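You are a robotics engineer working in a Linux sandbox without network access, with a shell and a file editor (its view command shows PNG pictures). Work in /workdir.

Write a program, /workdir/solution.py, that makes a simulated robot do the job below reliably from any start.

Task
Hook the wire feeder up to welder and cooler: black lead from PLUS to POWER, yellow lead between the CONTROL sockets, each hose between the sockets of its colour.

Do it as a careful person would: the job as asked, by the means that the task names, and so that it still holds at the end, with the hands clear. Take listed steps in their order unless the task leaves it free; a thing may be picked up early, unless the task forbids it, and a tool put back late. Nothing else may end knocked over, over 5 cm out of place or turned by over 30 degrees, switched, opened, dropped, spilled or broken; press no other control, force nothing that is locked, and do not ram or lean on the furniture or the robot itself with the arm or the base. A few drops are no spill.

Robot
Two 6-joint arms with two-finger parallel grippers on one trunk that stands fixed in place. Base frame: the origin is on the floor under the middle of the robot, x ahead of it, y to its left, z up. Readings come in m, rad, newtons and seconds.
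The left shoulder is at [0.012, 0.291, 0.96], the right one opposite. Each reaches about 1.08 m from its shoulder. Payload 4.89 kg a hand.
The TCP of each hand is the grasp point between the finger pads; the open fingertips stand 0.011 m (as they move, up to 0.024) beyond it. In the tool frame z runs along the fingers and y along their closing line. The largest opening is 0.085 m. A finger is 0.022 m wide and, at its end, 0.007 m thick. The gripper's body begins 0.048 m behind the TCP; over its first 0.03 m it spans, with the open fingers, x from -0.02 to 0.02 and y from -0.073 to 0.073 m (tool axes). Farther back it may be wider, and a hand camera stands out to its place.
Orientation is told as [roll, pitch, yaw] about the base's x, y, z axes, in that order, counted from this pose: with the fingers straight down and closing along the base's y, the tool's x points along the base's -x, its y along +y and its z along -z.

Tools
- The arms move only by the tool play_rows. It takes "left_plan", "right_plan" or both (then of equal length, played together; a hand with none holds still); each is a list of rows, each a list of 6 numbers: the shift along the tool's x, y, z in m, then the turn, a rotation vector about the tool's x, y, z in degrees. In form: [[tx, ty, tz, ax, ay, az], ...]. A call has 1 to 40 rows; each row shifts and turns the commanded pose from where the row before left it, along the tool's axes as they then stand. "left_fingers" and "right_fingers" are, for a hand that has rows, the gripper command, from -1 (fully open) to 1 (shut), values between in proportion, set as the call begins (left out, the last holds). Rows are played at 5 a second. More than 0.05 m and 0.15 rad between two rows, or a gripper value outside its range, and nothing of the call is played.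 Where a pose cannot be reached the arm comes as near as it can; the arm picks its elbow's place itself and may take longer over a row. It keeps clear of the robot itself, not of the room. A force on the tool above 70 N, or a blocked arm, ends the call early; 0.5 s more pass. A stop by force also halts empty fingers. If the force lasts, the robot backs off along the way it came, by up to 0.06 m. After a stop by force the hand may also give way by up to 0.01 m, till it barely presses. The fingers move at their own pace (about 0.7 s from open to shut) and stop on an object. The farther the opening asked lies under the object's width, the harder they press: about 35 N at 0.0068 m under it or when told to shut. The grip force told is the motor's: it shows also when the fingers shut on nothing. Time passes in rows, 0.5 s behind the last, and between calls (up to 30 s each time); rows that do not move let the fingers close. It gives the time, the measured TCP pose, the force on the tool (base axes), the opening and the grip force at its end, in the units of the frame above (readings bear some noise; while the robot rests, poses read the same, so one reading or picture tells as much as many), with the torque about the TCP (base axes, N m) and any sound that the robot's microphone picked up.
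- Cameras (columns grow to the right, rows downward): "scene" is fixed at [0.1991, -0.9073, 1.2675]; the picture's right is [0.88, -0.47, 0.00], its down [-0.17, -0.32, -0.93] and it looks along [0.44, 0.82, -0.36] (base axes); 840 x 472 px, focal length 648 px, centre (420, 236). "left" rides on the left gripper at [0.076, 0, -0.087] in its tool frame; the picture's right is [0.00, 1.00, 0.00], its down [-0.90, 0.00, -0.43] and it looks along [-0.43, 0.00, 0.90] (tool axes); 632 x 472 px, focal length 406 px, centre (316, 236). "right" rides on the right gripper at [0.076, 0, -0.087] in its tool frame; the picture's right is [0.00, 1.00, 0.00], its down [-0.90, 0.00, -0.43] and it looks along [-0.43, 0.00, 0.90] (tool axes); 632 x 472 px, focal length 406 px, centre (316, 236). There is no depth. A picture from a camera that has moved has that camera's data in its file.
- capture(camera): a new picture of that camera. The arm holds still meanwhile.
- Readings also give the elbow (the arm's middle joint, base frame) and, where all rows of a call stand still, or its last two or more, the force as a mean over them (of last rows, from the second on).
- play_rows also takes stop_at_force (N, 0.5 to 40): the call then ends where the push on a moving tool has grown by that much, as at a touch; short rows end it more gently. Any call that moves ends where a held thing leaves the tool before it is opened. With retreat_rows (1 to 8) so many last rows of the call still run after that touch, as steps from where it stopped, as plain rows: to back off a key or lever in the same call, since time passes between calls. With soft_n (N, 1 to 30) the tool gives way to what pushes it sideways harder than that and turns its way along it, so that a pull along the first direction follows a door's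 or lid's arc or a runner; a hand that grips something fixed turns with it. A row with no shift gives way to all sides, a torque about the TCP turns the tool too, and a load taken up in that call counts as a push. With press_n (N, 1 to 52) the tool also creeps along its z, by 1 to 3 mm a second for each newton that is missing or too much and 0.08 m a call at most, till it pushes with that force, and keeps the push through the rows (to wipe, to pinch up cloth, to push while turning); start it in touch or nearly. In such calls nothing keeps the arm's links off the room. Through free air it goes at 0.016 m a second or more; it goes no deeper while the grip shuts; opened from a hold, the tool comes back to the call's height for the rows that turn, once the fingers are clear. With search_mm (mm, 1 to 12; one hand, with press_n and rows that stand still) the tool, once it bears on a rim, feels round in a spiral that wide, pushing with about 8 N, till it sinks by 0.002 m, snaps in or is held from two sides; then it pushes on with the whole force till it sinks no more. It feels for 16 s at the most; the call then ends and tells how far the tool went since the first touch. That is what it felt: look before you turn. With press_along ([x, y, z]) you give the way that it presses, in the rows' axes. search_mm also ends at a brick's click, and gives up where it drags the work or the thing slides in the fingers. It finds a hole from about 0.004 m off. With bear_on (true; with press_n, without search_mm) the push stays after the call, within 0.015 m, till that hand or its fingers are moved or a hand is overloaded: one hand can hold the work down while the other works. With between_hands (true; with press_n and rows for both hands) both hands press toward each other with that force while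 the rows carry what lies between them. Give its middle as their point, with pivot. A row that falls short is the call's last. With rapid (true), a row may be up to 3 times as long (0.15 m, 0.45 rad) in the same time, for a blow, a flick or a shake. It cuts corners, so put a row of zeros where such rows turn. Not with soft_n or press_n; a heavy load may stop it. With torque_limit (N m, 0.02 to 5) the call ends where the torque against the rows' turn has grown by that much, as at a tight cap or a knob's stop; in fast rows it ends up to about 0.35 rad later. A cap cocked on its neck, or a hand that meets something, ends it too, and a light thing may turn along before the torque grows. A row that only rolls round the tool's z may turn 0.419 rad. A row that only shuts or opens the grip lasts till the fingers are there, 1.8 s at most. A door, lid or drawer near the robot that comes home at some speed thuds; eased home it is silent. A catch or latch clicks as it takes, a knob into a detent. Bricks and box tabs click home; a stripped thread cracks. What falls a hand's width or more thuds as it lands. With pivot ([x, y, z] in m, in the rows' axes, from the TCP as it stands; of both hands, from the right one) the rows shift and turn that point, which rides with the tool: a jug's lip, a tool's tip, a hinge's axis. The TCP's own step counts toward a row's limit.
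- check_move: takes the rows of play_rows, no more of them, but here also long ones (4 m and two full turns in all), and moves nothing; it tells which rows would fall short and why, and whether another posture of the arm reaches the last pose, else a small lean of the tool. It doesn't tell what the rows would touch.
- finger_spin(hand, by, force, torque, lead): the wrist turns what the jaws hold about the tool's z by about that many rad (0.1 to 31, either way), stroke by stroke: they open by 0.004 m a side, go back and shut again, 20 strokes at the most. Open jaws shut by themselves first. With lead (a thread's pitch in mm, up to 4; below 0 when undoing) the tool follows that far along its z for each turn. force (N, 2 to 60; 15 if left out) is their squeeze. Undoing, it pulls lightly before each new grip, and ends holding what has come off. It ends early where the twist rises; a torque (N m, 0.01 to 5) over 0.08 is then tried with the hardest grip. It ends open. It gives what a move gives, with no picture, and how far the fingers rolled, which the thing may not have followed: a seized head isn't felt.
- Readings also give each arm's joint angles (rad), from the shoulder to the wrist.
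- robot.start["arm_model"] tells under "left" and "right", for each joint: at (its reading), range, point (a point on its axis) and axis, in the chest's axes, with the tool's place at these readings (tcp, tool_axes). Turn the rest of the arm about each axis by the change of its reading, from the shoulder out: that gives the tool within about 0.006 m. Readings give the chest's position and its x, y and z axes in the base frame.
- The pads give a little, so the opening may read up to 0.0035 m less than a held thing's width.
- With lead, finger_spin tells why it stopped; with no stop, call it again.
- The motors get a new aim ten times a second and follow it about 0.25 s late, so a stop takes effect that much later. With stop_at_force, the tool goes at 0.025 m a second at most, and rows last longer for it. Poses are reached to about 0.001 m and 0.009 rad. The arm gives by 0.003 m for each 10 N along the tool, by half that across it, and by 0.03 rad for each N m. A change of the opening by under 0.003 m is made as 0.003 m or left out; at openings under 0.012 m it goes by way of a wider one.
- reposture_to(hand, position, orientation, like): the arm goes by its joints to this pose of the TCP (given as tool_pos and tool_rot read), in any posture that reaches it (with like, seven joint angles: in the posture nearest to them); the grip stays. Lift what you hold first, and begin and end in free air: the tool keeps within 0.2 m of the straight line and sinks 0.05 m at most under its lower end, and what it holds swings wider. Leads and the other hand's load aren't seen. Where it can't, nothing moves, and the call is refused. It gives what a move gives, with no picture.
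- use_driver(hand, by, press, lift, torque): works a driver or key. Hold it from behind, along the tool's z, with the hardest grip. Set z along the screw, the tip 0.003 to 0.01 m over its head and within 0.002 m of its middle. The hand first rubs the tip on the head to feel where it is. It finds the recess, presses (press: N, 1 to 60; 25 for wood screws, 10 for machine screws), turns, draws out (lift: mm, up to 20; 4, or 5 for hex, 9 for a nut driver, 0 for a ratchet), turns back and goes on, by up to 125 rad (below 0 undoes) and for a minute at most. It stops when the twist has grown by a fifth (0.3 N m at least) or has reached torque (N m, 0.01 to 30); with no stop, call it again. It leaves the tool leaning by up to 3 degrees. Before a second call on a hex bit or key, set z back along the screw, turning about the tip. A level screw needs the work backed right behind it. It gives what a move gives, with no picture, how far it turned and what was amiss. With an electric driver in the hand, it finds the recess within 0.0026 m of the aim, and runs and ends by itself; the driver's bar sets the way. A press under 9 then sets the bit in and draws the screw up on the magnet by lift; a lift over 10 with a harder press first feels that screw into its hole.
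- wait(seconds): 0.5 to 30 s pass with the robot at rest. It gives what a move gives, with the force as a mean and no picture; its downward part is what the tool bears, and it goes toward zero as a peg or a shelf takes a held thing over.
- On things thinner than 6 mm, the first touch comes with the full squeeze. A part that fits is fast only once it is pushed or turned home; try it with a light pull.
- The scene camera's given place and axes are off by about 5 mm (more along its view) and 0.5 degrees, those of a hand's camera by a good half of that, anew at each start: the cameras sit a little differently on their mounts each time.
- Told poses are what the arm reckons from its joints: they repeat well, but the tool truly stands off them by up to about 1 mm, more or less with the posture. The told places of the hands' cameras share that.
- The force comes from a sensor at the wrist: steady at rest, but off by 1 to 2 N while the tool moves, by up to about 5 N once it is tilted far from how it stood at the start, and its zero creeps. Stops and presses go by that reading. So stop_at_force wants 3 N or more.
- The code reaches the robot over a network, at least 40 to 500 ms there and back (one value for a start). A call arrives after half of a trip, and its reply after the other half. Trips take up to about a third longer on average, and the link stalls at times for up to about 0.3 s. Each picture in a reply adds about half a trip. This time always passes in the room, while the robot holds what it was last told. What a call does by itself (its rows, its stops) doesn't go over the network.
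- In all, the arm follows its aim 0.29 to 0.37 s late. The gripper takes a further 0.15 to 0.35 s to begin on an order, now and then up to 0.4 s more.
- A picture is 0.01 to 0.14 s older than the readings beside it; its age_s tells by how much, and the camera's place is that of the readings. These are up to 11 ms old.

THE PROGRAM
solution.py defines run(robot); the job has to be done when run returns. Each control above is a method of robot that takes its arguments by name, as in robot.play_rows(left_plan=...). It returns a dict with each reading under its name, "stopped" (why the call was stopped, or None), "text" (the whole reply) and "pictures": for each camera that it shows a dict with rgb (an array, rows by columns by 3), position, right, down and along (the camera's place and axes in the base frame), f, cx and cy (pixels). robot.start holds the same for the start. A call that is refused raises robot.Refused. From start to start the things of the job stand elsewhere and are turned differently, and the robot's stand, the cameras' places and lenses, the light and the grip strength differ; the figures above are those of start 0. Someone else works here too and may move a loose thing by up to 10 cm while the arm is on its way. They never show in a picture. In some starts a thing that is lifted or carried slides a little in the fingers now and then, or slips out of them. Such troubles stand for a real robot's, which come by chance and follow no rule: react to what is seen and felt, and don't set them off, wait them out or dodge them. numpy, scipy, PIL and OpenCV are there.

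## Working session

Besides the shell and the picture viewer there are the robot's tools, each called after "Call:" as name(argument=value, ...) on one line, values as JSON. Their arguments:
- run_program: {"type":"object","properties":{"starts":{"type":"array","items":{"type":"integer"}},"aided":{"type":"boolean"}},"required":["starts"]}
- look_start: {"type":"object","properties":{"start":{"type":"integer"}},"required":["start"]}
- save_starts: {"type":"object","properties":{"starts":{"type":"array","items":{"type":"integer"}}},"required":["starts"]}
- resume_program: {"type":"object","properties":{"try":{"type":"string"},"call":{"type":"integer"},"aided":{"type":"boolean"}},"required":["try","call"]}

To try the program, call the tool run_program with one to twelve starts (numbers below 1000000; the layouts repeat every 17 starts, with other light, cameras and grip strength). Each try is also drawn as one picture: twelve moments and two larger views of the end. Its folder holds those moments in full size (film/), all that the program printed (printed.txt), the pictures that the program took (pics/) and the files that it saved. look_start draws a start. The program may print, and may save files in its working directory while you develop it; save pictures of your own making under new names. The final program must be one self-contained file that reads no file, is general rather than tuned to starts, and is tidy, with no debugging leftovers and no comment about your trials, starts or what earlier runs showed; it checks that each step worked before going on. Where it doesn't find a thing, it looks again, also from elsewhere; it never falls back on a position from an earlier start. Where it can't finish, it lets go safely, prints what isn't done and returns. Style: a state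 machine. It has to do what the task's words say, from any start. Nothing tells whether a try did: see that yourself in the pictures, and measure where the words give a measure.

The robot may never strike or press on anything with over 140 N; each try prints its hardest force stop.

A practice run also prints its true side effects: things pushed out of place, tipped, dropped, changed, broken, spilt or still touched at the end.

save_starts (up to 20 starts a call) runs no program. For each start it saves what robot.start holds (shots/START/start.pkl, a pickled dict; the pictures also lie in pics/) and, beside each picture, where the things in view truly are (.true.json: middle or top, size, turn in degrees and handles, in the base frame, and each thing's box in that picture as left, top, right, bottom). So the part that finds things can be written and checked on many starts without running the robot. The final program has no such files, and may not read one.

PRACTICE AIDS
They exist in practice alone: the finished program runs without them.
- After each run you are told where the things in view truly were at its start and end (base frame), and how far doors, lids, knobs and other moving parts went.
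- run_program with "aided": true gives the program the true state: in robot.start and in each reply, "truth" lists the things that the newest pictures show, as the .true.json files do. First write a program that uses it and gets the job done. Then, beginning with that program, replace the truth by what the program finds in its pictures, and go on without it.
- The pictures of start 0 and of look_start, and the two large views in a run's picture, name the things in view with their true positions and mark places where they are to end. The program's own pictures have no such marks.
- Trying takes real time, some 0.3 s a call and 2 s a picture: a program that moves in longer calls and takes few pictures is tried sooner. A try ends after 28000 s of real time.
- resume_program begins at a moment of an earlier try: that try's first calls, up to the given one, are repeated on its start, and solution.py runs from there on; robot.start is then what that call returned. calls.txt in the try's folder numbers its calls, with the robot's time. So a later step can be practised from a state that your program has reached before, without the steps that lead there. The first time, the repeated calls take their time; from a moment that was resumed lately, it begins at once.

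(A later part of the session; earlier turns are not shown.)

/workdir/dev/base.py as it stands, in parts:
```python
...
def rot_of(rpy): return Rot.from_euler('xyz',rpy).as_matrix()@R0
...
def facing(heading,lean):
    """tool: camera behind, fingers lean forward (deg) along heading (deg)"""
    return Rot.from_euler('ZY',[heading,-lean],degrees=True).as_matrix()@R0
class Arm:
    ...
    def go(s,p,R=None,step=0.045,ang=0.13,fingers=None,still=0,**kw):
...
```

View /workdir/runs/002_start0/film.png

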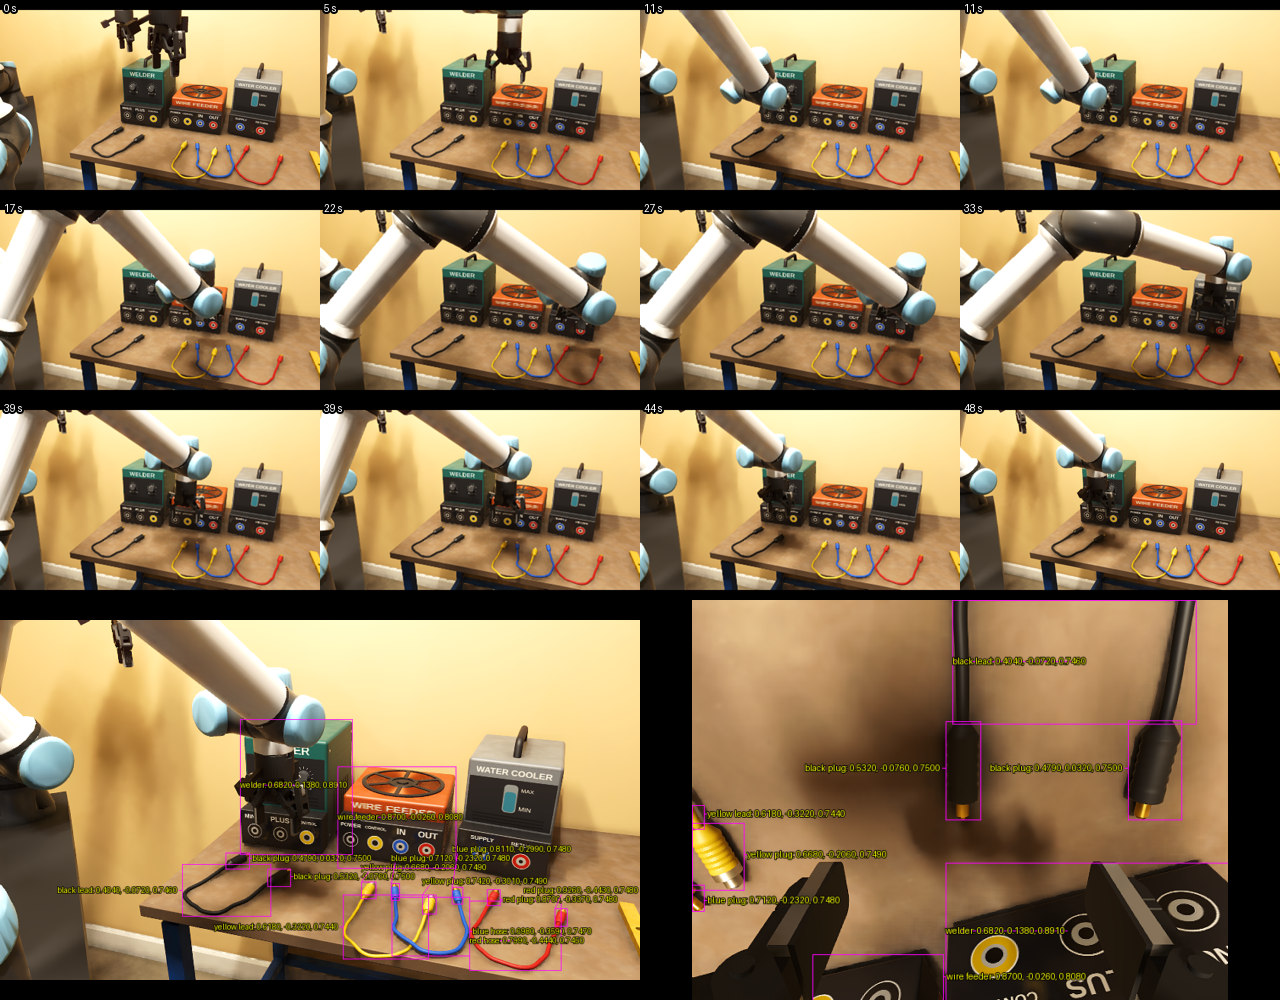

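```bash
cd /workdir; cat > dev/grid.py <<'E'
import sys,cv2,numpy as np
# grid.py out cols scale rot180 files...
out=sys.argv[1]; cols=int(sys.argv[2]); sc=float(sys.argv[3]); rot=int(sys.argv[4]); ims=[]
for f in sys.argv[5:]:
    im=cv2.imread(f)
    if rot and 'scene' not in f: im=im[::-1,::-1].copy()
    im=cv2.resize(im,None,fx=sc,fy=sc,interpolation=cv2.INTER_AREA if sc<1 else cv2.INTER_CUBIC)
    cv2.putText(im,f.split('/')[-1][:-4],(4,14),0,0.5,(255,255,0),1); ims.append(im)
H=max(i.shape[0] for i in ims); W=max(i.shape[1] for i in ims)
ims=[np.pad(i,((0,H-i.shape[0]),(0,W-i.shape[1]),(0,0))) for i in ims]
while len(ims)%cols: ims.append(ims[0]*0)
cv2.imwrite(out,np.vstack([np.hstack(ims[i:i+cols]) for i in range(0,len(ims),cols)]))
E
P=runs/002_start0/pics; python3 dev/grid.py view/a.png 3 1 1 $P/0{03,06,08,12,14,18,20,24,26}_right.png;  python3 dev/grid.py view/b.png 3 1 1 $P/0{30,32,36,38,42,44,48,50}_right.png
```

```text
(no output)
```

View /workdir/view/a.png

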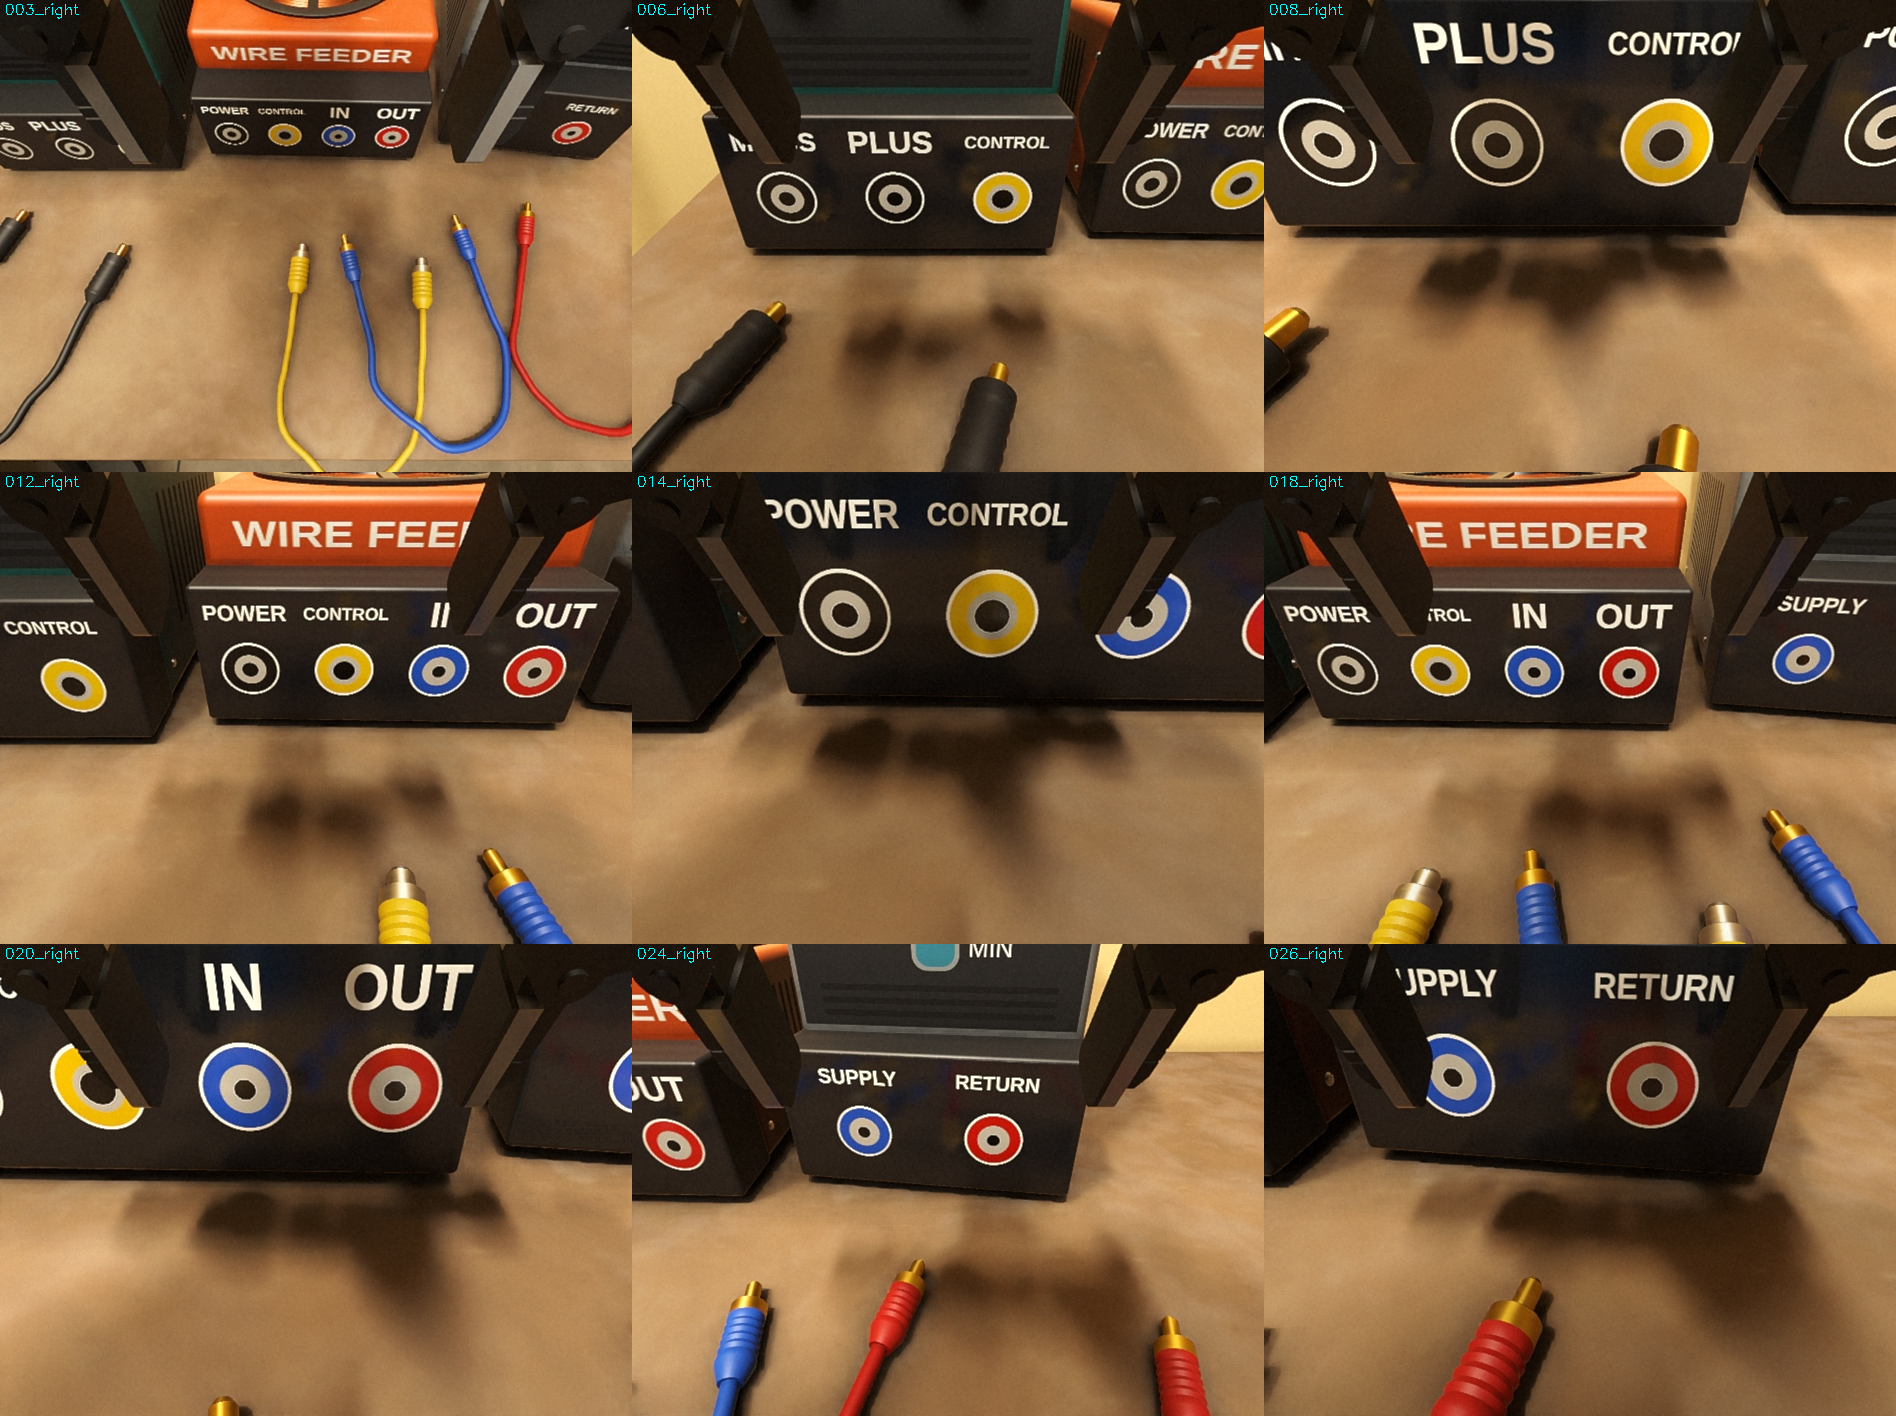

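View /workdir/view/b.png

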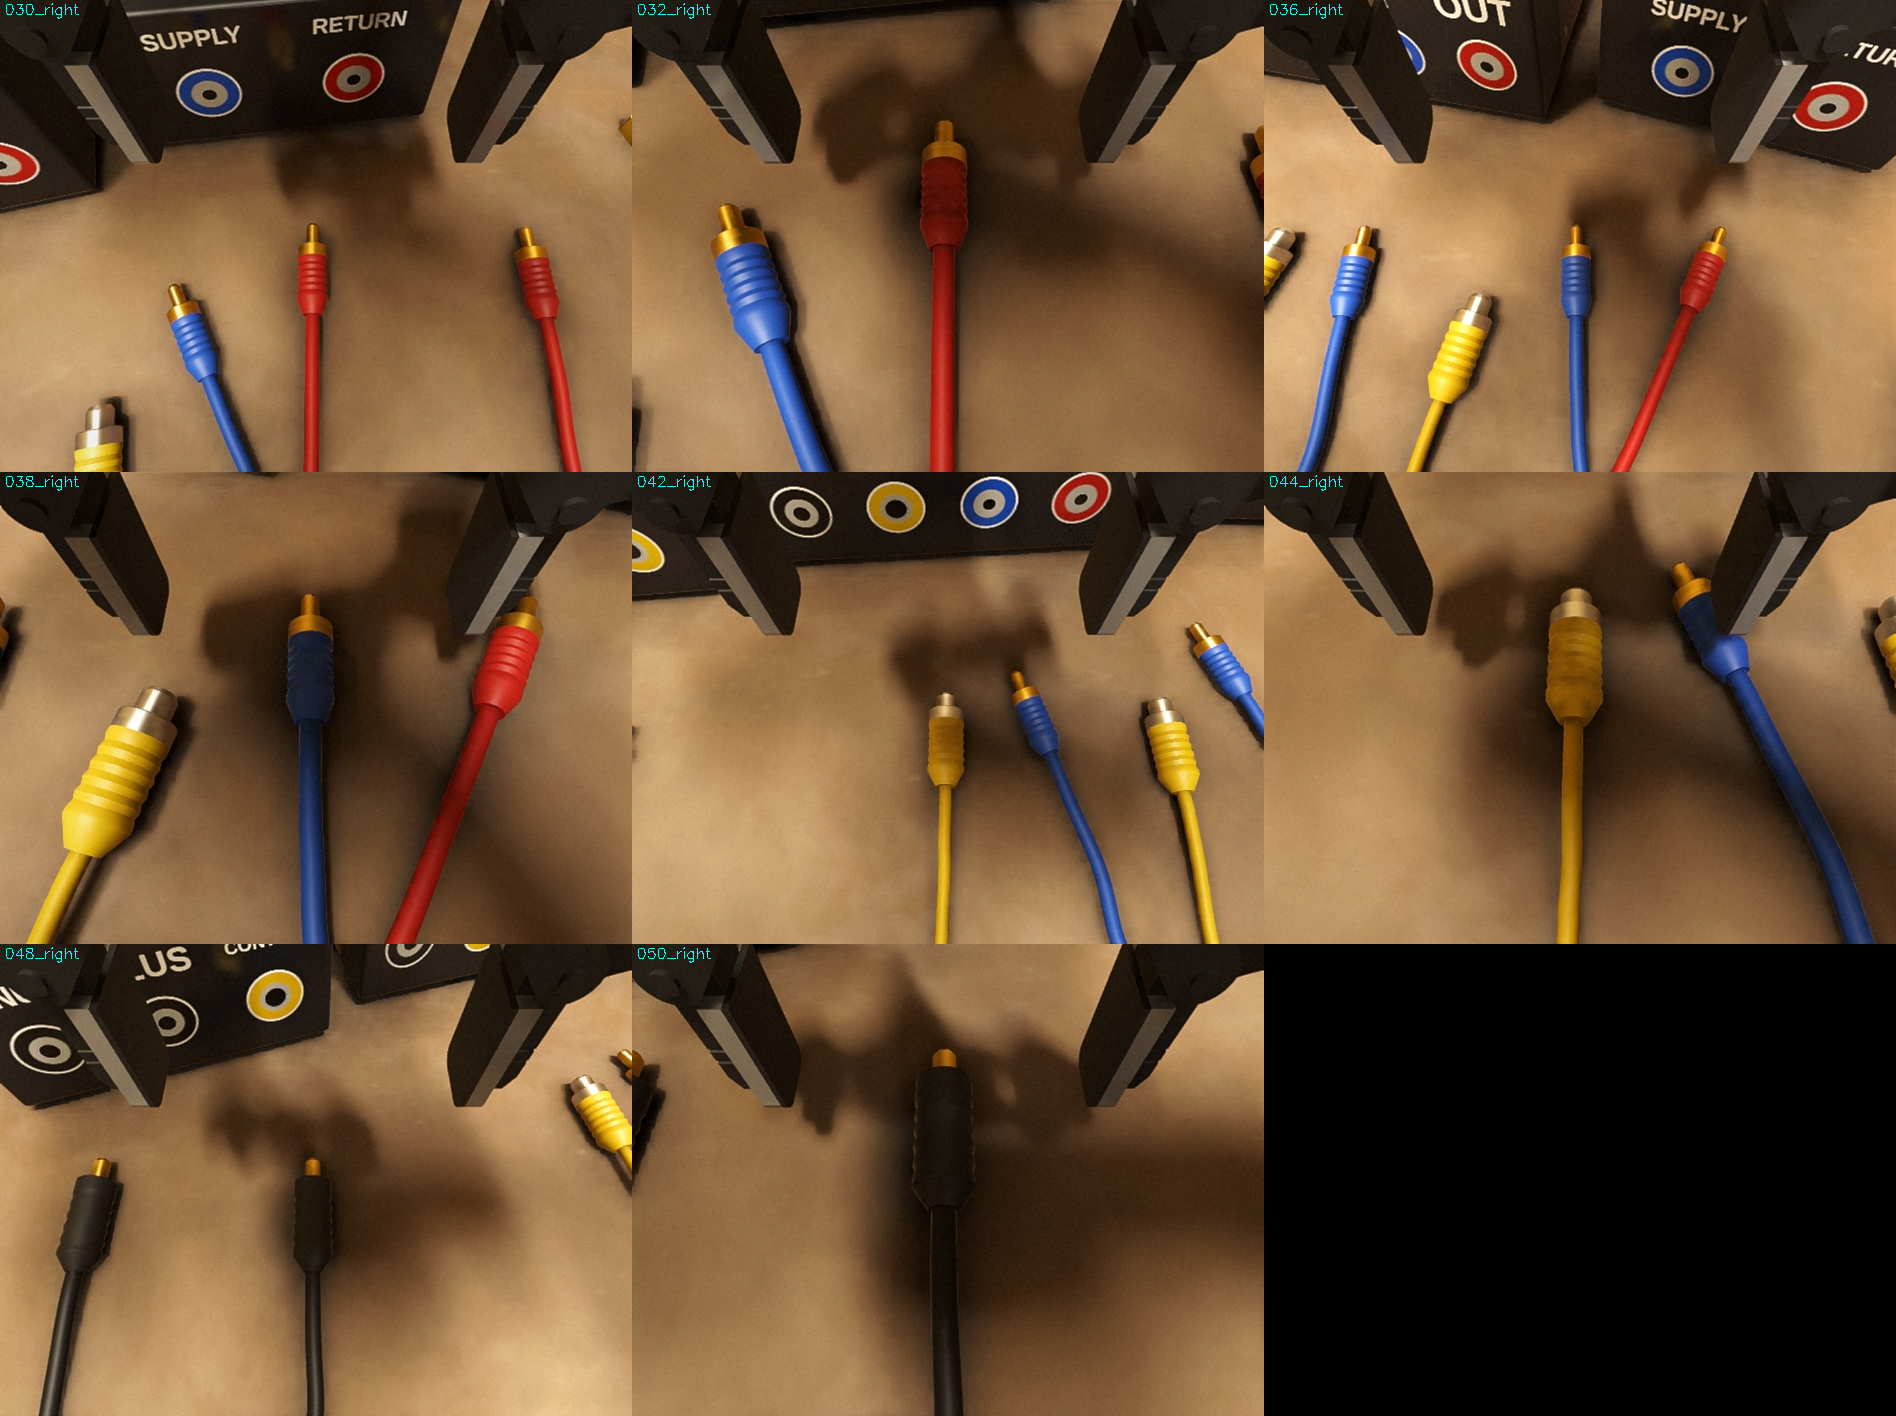

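```bash
cd /workdir; cat > dev/geo.py <<'E'
import pickle,cv2,numpy as np,sys
sys.path.insert(0,'dev')
from base import *
from scipy.optimize import least_squares
log=pickle.load(open('runs/002_start0/log.pkl','rb'))
pics={t:r['pictures']['right'] for t,r in log if r['pictures']}
print([k for k in log[1][1]])
obs={}
for t,p in pics.items():
    g=p['rgb'].max(2); m=(g>120).astype(np.uint8)
    cs,h=cv2.findContours(m,cv2.RETR_CCOMP,cv2.CHAIN_APPROX_NONE)
    for c,hh in zip(cs,h[0]):
        if hh[3]>=0 or len(c)<70: continue
        e=cv2.fitEllipse(c); (x,y),(a,b),an=e
        q=(c[:,0]-[x,y])@np.array([[np.cos(np.radians(an)),-np.sin(np.radians(an))],[np.sin(np.radians(an)),np.cos(np.radians(an))]])
        r=np.hypot(q[:,0]/a*2,q[:,1]/b*2)
        if np.std(r)*min(a,b)/2<0.4 and min(a,b)>0.5*max(a,b):
            ray=lambda uv: (uv[:,0:1]+.5-p['cx'])/p['f']*p['right']+(uv[:,1:2]+.5-p['cy'])/p['f']*p['down']+p['along']
            d=ray(np.array([[x,y]]))[0]; dist=p['f']*0.033/max(a,b); X=p['position']+d*dist
            if max(a,b)>45 and t[0] in 'WFC' and abs(X[2]-0.79)<0.02:
                print(t,round(x),round(y),round(a,1),round(b,1),X.round(3)); obs.setdefault('a',[]).append((t,X,ray(c[:,0].astype(float)),p['position']))
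O=obs['a']; cl=[]
for o in O:
    for c in cl:
        if np.linalg.norm(c[0][1]-o[1])<0.025: c.append(o); break
    else: cl.append([o])
for c in cl:
    if len(c)<2: continue
    def f(v):
        n=np.array([np.cos(v[3]),np.sin(v[3]),0]); out=[]
        for t,X,d,C in c:
            s=((v[:3]-C)@n)/(d@n); out.append(np.linalg.norm(C+d*s[:,None]-v[:3],axis=1)-v[4])
        return np.concatenate(out)
    r=least_squares(f,np.r_[c[0][1],0.78,0.016]); print([o[0] for o in c],r.x[:3].round(4),np.degrees(r.x[3]).round(1),r.x[4].round(5),np.std(r.fun).round(5))
E
python3 dev/geo.py
```

```text
['stopped', 'text', 'taken', 'truth', 'pictures']
Wfar 112 288 44.4 60.6 [ 0.677 -0.065  0.805]
Wfar 476 274 47.3 62.4 [0.531 0.067 0.801]
Wfar 368 274 50.1 58.7 [0.579 0.036 0.795]
Wfar 261 274 50.2 58.8 [ 0.621 -0.007  0.795]
Wnear 398 329 83.4 95.1 [0.579 0.035 0.793]
Wnear 229 329 83.6 95.5 [ 0.62  -0.007  0.794]
F1far 381 275 49.4 58.9 [ 0.705 -0.067  0.796]
F1far 287 274 50.7 58.5 [ 0.743 -0.103  0.795]
F1far 193 273 49.1 61.3 [ 0.772 -0.145  0.8  ]
F1far 97 272 46.8 65.7 [ 0.794 -0.186  0.806]
F1far 558 258 46.6 69.5 [ 0.625 -0.036  0.807]
F1near 419 331 81.1 95.2 [ 0.705 -0.067  0.794]
F1near 271 330 85.4 92.0 [ 0.745 -0.101  0.792]
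F2far 92 285 46.8 63.4 [ 0.876 -0.253  0.808]
F2far 548 274 44.3 64.7 [ 0.705 -0.092  0.806]
F2far 455 273 47.4 61.4 [ 0.743 -0.116  0.8  ]
F2far 361 272 50.0 59.0 [ 0.783 -0.146  0.795]
F2far 266 271 50.7 59.4 [ 0.819 -0.184  0.795]
F2near 387 329 84.5 95.3 [ 0.784 -0.146  0.793]
F2near 236 328 85.3 95.8 [ 0.82  -0.183  0.793]
Cfar 399 285 46.4 57.4 [ 0.908 -0.258  0.797]
Cfar 270 276 51.0 58.3 [ 0.956 -0.314  0.795]
Cfar 590 271 43.7 67.7 [ 0.822 -0.223  0.809]
Cnear 243 331 84.6 91.5 [ 0.958 -0.312  0.792]
['Wfar', 'Wnear'] [0.5866 0.0462 0.7871] 45.4 0.01738 0.00019
['Wfar', 'Wnear'] [0.6315 0.     0.7876] 44.3 0.01734 0.00017
['F1far', 'F1near'] [ 0.7126 -0.0554  0.7881] 44.3 0.01721 0.00028
['F1far', 'F1near', 'F2far'] [ 0.7515 -0.0957  0.7879] 43.7 0.01725 0.00025
['F1far', 'F2far', 'F2near'] [ 0.7897 -0.1368  0.7882] 43.4 0.01725 0.00022
['F2far', 'F2near'] [ 0.8279 -0.1777  0.7883] 43.1 0.01715 0.00015
['Cfar', 'Cnear'] [ 0.9656 -0.3072  0.7879] 37.3 0.01722 0.00018/workdir/dev/geo.py:16: RuntimeWarning: divide by zero encountered in divide
  r=np.hypot(q[:,0]/a*2,q[:,1]/b*2)
numpy/_core/_methods.py:190: RuntimeWarning: invalid value encountered in subtract
  x = asanyarray(arr - arrmean)
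```

```bash
cd /workdir; cat > dev/hand.py <<'E'
import pickle,cv2,numpy as np,sys
sys.path.insert(0,'dev')
from base import *
ims=[]
for s,h in ((2,'left'),(9,'left'),(14,'right')):
    d=pickle.load(open(f'shots/{s}/start.pkl','rb')); p=d['pictures']['scene']
    T=np.array(d[h+'_tool_pos']); R=rot_of(d[h+'_tool_rot'])
    xs,zs=np.meshgrid(np.arange(0.15,-0.15,-0.0005),np.arange(-0.32,0.03,0.0005))
    X=T+xs[...,None]*R[:,0]+zs[...,None]*R[:,2]-p['position']
    z=X@p['along']; u=p['f']*(X@p['right'])/z+p['cx']-.5; v=p['f']*(X@p['down'])/z+p['cy']-.5
    im=cv2.remap(p['rgb'][:,:,::-1].copy(),u.astype('f4'),v.astype('f4'),cv2.INTER_CUBIC)
    im=(255*(im/255.)**0.6).astype(np.uint8)
    for k in range(0,600,100): cv2.line(im,(k,0),(k,700),(0,255,0),1)
    for k in range(40,700,100): cv2.line(im,(0,k),(600,k),(0,255,0),1)
    ims.append(im)
cv2.imwrite('view/a.png',np.hstack(ims))
E
python3 dev/hand.py
```

```text
(no output)
```

View /workdir/view/a.png

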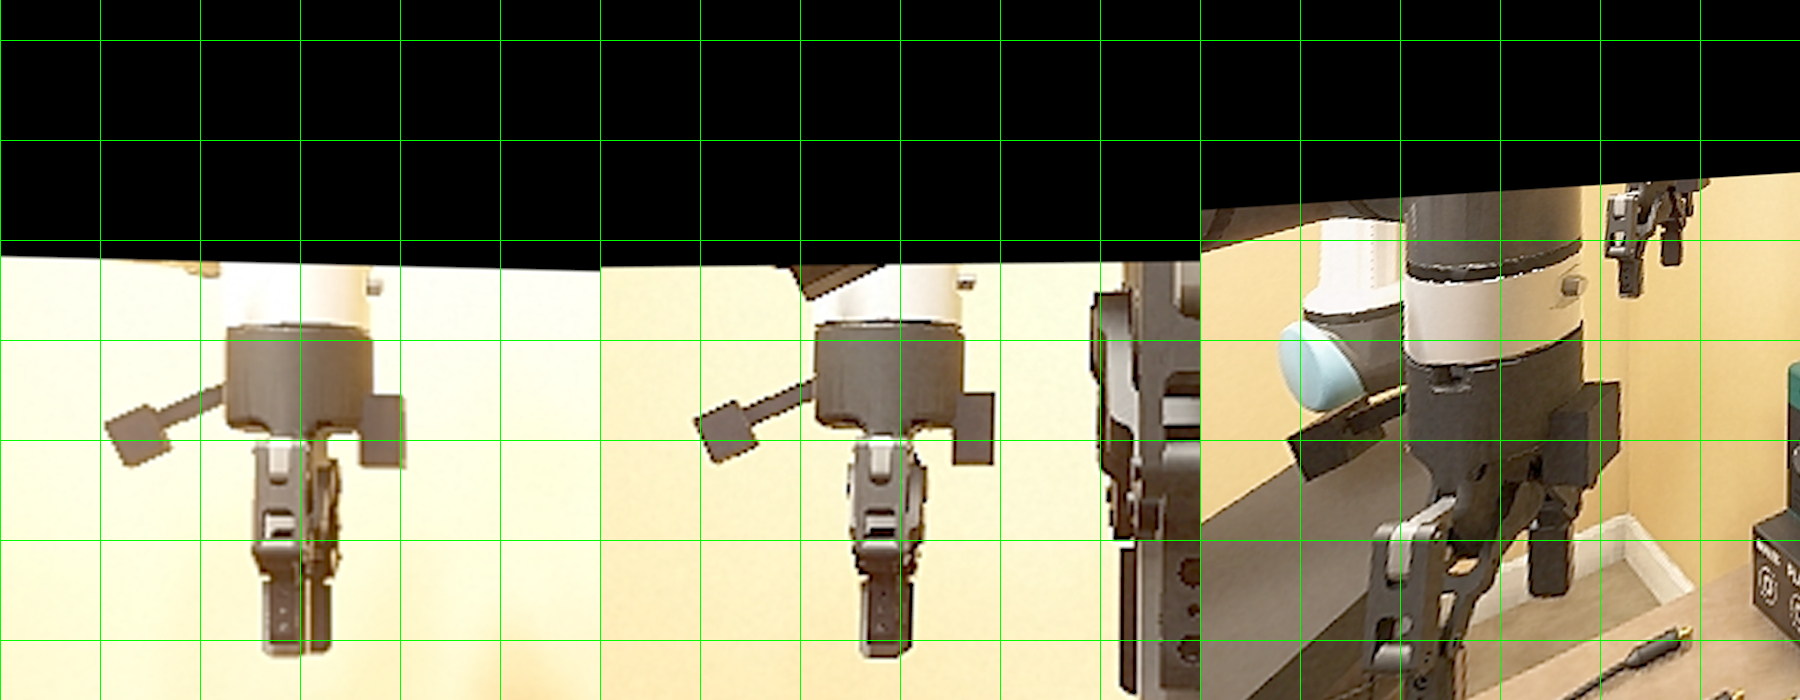

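```bash
cd /workdir; cat >> dev/base.py <<'E'
UP=np.array([0,0,1.])
def hv(deg): return np.array([np.cos(np.radians(deg)),np.sin(np.radians(deg)),0])
def observer(target,heading,dip,dist):
    """tool pose whose camera looks at target; camera above the fingers"""
    al=hv(heading)*np.cos(np.radians(dip))-UP*np.sin(np.radians(dip))
    right=np.cross(al,UP); right/=np.linalg.norm(right); down=np.cross(al,right)
    M=np.array([[0,1,0],[-.903,0,-.43],[-.43,0,.903]])
    R=np.c_[right,down,al]@M; u,_,vt=np.linalg.svd(R); R=u@vt
    return target-al*dist-R@[0.076,0,-0.087],R
E
cat dev/base.py > solution.py; cat >> solution.py <<'E'
def run(robot):
    A=Arm(robot,'right'); L=Arm(robot,'left'); out=[]
    def snap(tag,cam='right'):
        rep=robot.capture(camera=cam); out.append((tag,rep)); return rep
    L.go([0.35,0.42,1.15])
    for f in (-0.5,0,0.3,0.6):
        A.go(A.cp,fingers=f,still=3)
    LEAN=18; D=0.016
    jobs=[('black',[0.479,0.032,0.7505],-64,0.036,0.064,0.021,[0.5866,0.0462,0.7875],45),
          ('yellow',[0.668,-0.206,0.7495],-51,0.030,0.052,0.019,[0.7515,-0.0957,0.788],43.2),
          ('blue',[0.811,-0.299,0.748],-34,0.033,0.052,0.016,[0.7897,-0.1368,0.788],43.2)]
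    for nm,c,yaw,g,ln,dia,S,hd in jobs:
        print('=====',nm)
        c=np.array(c); S=np.array(S); ax=hv(yaw+90); G=c+ax*(ln/2-g); R=facing(yaw+90,LEAN)
        h=G[2]-0.74
        tip=0.74+0.011*np.sin(np.radians(LEAN))+0.001
        d=0.024-(G[2]-tip)/np.cos(np.radians(LEAN))
        T=G-R[:,2]*d
        A.go(T+0.12*UP,R,fingers=1-2*(dia+0.014)/0.085); snap(nm+'_above')
        A.go(T+0.02*UP); snap(nm+'_low')
        A.go(T,stop_at_force=6)
        A.go(T,fingers=1,still=4); print(A.rep['right_finger_force']); snap(nm+'_gripped')
        A.go(T+0.06*UP,step=0.02); snap(nm+'_lifted')
        n=hv(hd); R=facing(hd,LEAN); side=np.cross(UP,n)
        at=lambda depth,dy=0,dz=0: S+n*(depth-g)-R[:,2]*d+side*dy+UP*dz
        A.go(at(-0.03,0,0.02),R,step=0.02); A.go(at(-0.006),step=0.01); snap(nm+'_front')
        p,Rl=observer(S-0.02*n,hd-75,25,0.24)
        L.go(p+0.1*UP-0.1*hv(hd-75),Rl); L.go(p); snap(nm+'_side','left')
        for dy,dz in ((0.006,0),(0.003,0),(0.002,0),(0.001,0),(0,0),(-0.001,0),(-0.002,0),(-0.003,0),(0,0.003),(0,0.002),(0,0.001),(0,-0.001),(0,-0.002),(0,-0.003)):
            A.go(at(-0.004,dy,dz),step=0.005)
            rep=A.go(at(0.005,dy,dz),step=0.001,stop_at_force=4)
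            e=A.p-at(0)
            print('PROBE',nm,dy,dz,'depth %.1f side %.1f up %.1f'%(e@n*1e3,e@side*1e3,e[2]*1e3),'F',np.round([A.F@n,A.F@side,A.F[2]],1),rep['stopped'])
            A.go(at(-0.004,dy,dz),step=0.005)
        A.go(at(-0.004)); snap(nm+'_front2'); snap(nm+'_side2','left')
        for k in range(-2,26,1):
            rep=A.go(at(k*0.001),still=2); e=A.p-at(0)
            print('PUSH',nm,k,'depth %.1f side %.1f up %.1f'%(e@n*1e3,e@side*1e3,e[2]*1e3),'F',np.round([A.F@n,A.F@side,A.F[2]],1),rep['stopped'],[ (k_,v) for k_,v in rep.items() if 'sound' in k_ or 'heard' in k_])
            if abs(A.F@n)>45: break
        print(rep['text'])
        snap(nm+'_in'); snap(nm+'_side_in','left')
        A.go(A.p-0.001*n,still=2)
        A.go(A.cp,fingers=1-2*(dia+0.014)/0.085,still=3)
        A.go(A.cp-R[:,2]*0.06); snap(nm+'_done'); snap(nm+'_side_done','left')
        L.go(p+0.1*UP-0.15*hv(hd-75))
        A.go(A.cp+0.06*UP-0.05*n); snap(nm+'_done2')
    pickle.dump(out,open('log.pkl','wb'))
E
```

```text
(no output)
```

Call:
run_program(starts=[0], aided=true)

```text
start 0: the program ran to its end; ended at 410 s after 299 calls; force stops 0; side effects: none; picture: runs/003_start0/film.png
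truly, at the start (base frame, m): black lead middle [0.404, -0.072, 0.746]; black plug middle [0.479, 0.032, 0.75], turned -64.0 degrees; black plug middle [0.532, -0.076, 0.75], turned -64.0 degrees; yellow lead middle [0.618, -0.322, 0.744]; yellow plug middle [0.668, -0.206, 0.749], turned -51.0 degrees; yellow plug middle [0.742, -0.301, 0.749], turned -50.0 degrees; blue hose middle [0.698, -0.359, 0.747]; blue plug middle [0.712, -0.232, 0.748], turned -34.0 degrees; blue plug middle [0.811, -0.299, 0.748], turned -34.0 degrees; red hose middle [0.799, -0.444, 0.745]; red plug middle [0.87, -0.337, 0.748], turned -61.0 degrees; red plug middle [0.926, -0.443, 0.748], turned -62.0 degrees; welder middle [0.682, 0.138, 0.891], turned -45.0 degrees; wire feeder middle [0.87, -0.026, 0.808], turned -47.0 degrees
truly, at the end (base frame, m): black lead middle [0.503, -0.098, 0.746]; black plug middle [0.557, 0.018, 0.751], turned -53.0 degrees; black plug middle [0.627, -0.077, 0.751], turned -51.0 degrees; yellow lead middle [0.654, -0.238, 0.753]; yellow plug middle [0.738, -0.112, 0.783], turned -49.0 degrees; yellow plug middle [0.769, -0.323, 0.75], turned -97.0 degrees; blue hose middle [0.665, -0.231, 0.758]; blue plug middle [0.664, -0.118, 0.748], turned -31.0 degrees; blue plug middle [0.778, -0.151, 0.784], turned -47.0 degrees; red hose middle [0.799, -0.444, 0.745]; red plug middle [0.87, -0.337, 0.748], turned -61.0 degrees; red plug middle [0.926, -0.443, 0.748], turned -62.0 degrees; wire feeder middle [0.87, -0.026, 0.808], turned -47.0 degrees; water cooler middle [1.05, -0.196, 0.881], turned -53.0 degrees; welder middle [0.682, 0.138, 0.891], turned -45.0 degrees
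.    2.8] open 0.0159 t 394.6 stop None []
PUSH blue 21 depth 16.3 side -2.4 up 1.0 F [-20.4  -4.2   2.8] None []
go right [ 0.7771 -0.1486  0.8072] err mm [-2.4 -5.7  1. ] deg [-0.91  0.64 -0.41] F [-11.7 -17.3   3.1] open 0.0159 t 396.1 stop None []
PUSH blue 22 depth 16.3 side -2.5 up 1.0 F [-20.4  -4.6   3.1] None []
go right [ 0.7779 -0.1479  0.8072] err mm [-3.2 -6.3  1. ] deg [-1.1   0.77 -0.43] F [-13.8 -19.2   3.1] open 0.0159 t 397.6 stop None []
PUSH blue 23 depth 16.4 side -2.4 up 1.0 F [-23.2  -4.5   3.1] None []
go right [ 0.7786 -0.1472  0.8072] err mm [-3.6 -6.9  1. ] deg [-1.14  1.13 -0.36] F [-17.9 -21.1   3.6] open 0.0159 t 399.1 stop None []
PUSH blue 24 depth 16.7 side -2.5 up 1.0 F [-27.5  -3.1   3.6] None []
go right [ 0.7793 -0.1466  0.8072] err mm [-4.  -7.3  1.1] deg [-1.38  1.22 -0.39] F [-19.8 -23.    3.7] open 0.0159 t 400.5 stop None []
PUSH blue 25 depth 17.0 side -2.6 up 1.1 F [-30.2  -3.2   3.7] None []
clock: 400.5
left_tool_pos: [0.3647, 0.2194, 0.9778]
left_tool_rot: [-1.045, 1.037, 1.033]
left_force: [-1.8, -0.6, -0.8]
left_mean force: [-1.79, -0.6, -0.84]
left_ft_torque: [-0.05, -0.07, 0.24]
left_opening: 0.0853
left_finger_force: 0.0
left_joint angles: [-0.831, -0.873, 0.0, 2.766, 1.122, 0.363, 0.295]
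left_elbow: [-0.1539, 0.1751, 1.2329]
right_tool_pos: [0.7753, -0.1539, 0.8083]
right_tool_rot: [-0.005, -0.279, 0.752]
right_force: [-19.8, -23.0, 3.7]
right_mean force: [-19.92, -22.99, 3.61]
right_ft_torque: [-0.57, 0.49, -0.1]
right_opening: 0.0159
right_finger_force: 34.7
right_joint angles: [0.129, 0.756, 0.0, 1.513, 2.499, 1.414, -0.604]
right_elbow: [0.3482, -0.3751, 1.2689]
right joints allow a turn about the tool's z of: [3.665, -2.443]
chest position: [-0.0005, -0.0003, 0.9598]
chest axes: [[1.0, 0.0, 0.0005], [0.0, 1.0, 0.0005], [-0.0005, -0.0005, 1.0]]
go right [ 0.7746 -0.1546  0.8083] err mm [0.4 0.3 0.2] deg [-0.24  0.17 -0.13] F [-1.8 -3.4 -0.4] open 0.0159 t 402.6 stop None []
go right [ 0.7746 -0.1546  0.8083] err mm [0.4 0.2 0.2] deg [-0.32  0.17 -0.09] F [0.  0.2 0.9] open 0.0305 t 405.2 stop None []
go right [ 0.7611 -0.1673  0.8654] err mm [0.8 0.7 0.3] deg [ 0.2  -0.05 -0.08] F [ 0.3 -0.1  0.7] open 0.0305 t 406.5 stop None []
go left [ 0.5372 -0.003   0.9141] err mm [-177.1  226.9   69.9] deg [ 30.02  -8.3  -28.21] F [-1.9 -0.7 -1. ] open 0.0853 t 408.2 stop None []
go right [ 0.7246 -0.2015  0.9254] err mm [ 0.8  0.3 -0.1] deg [ 0.2  -0.21 -0.11] F [0.2 0.1 0.5] open 0.0305 t 409.5 stop None []
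```

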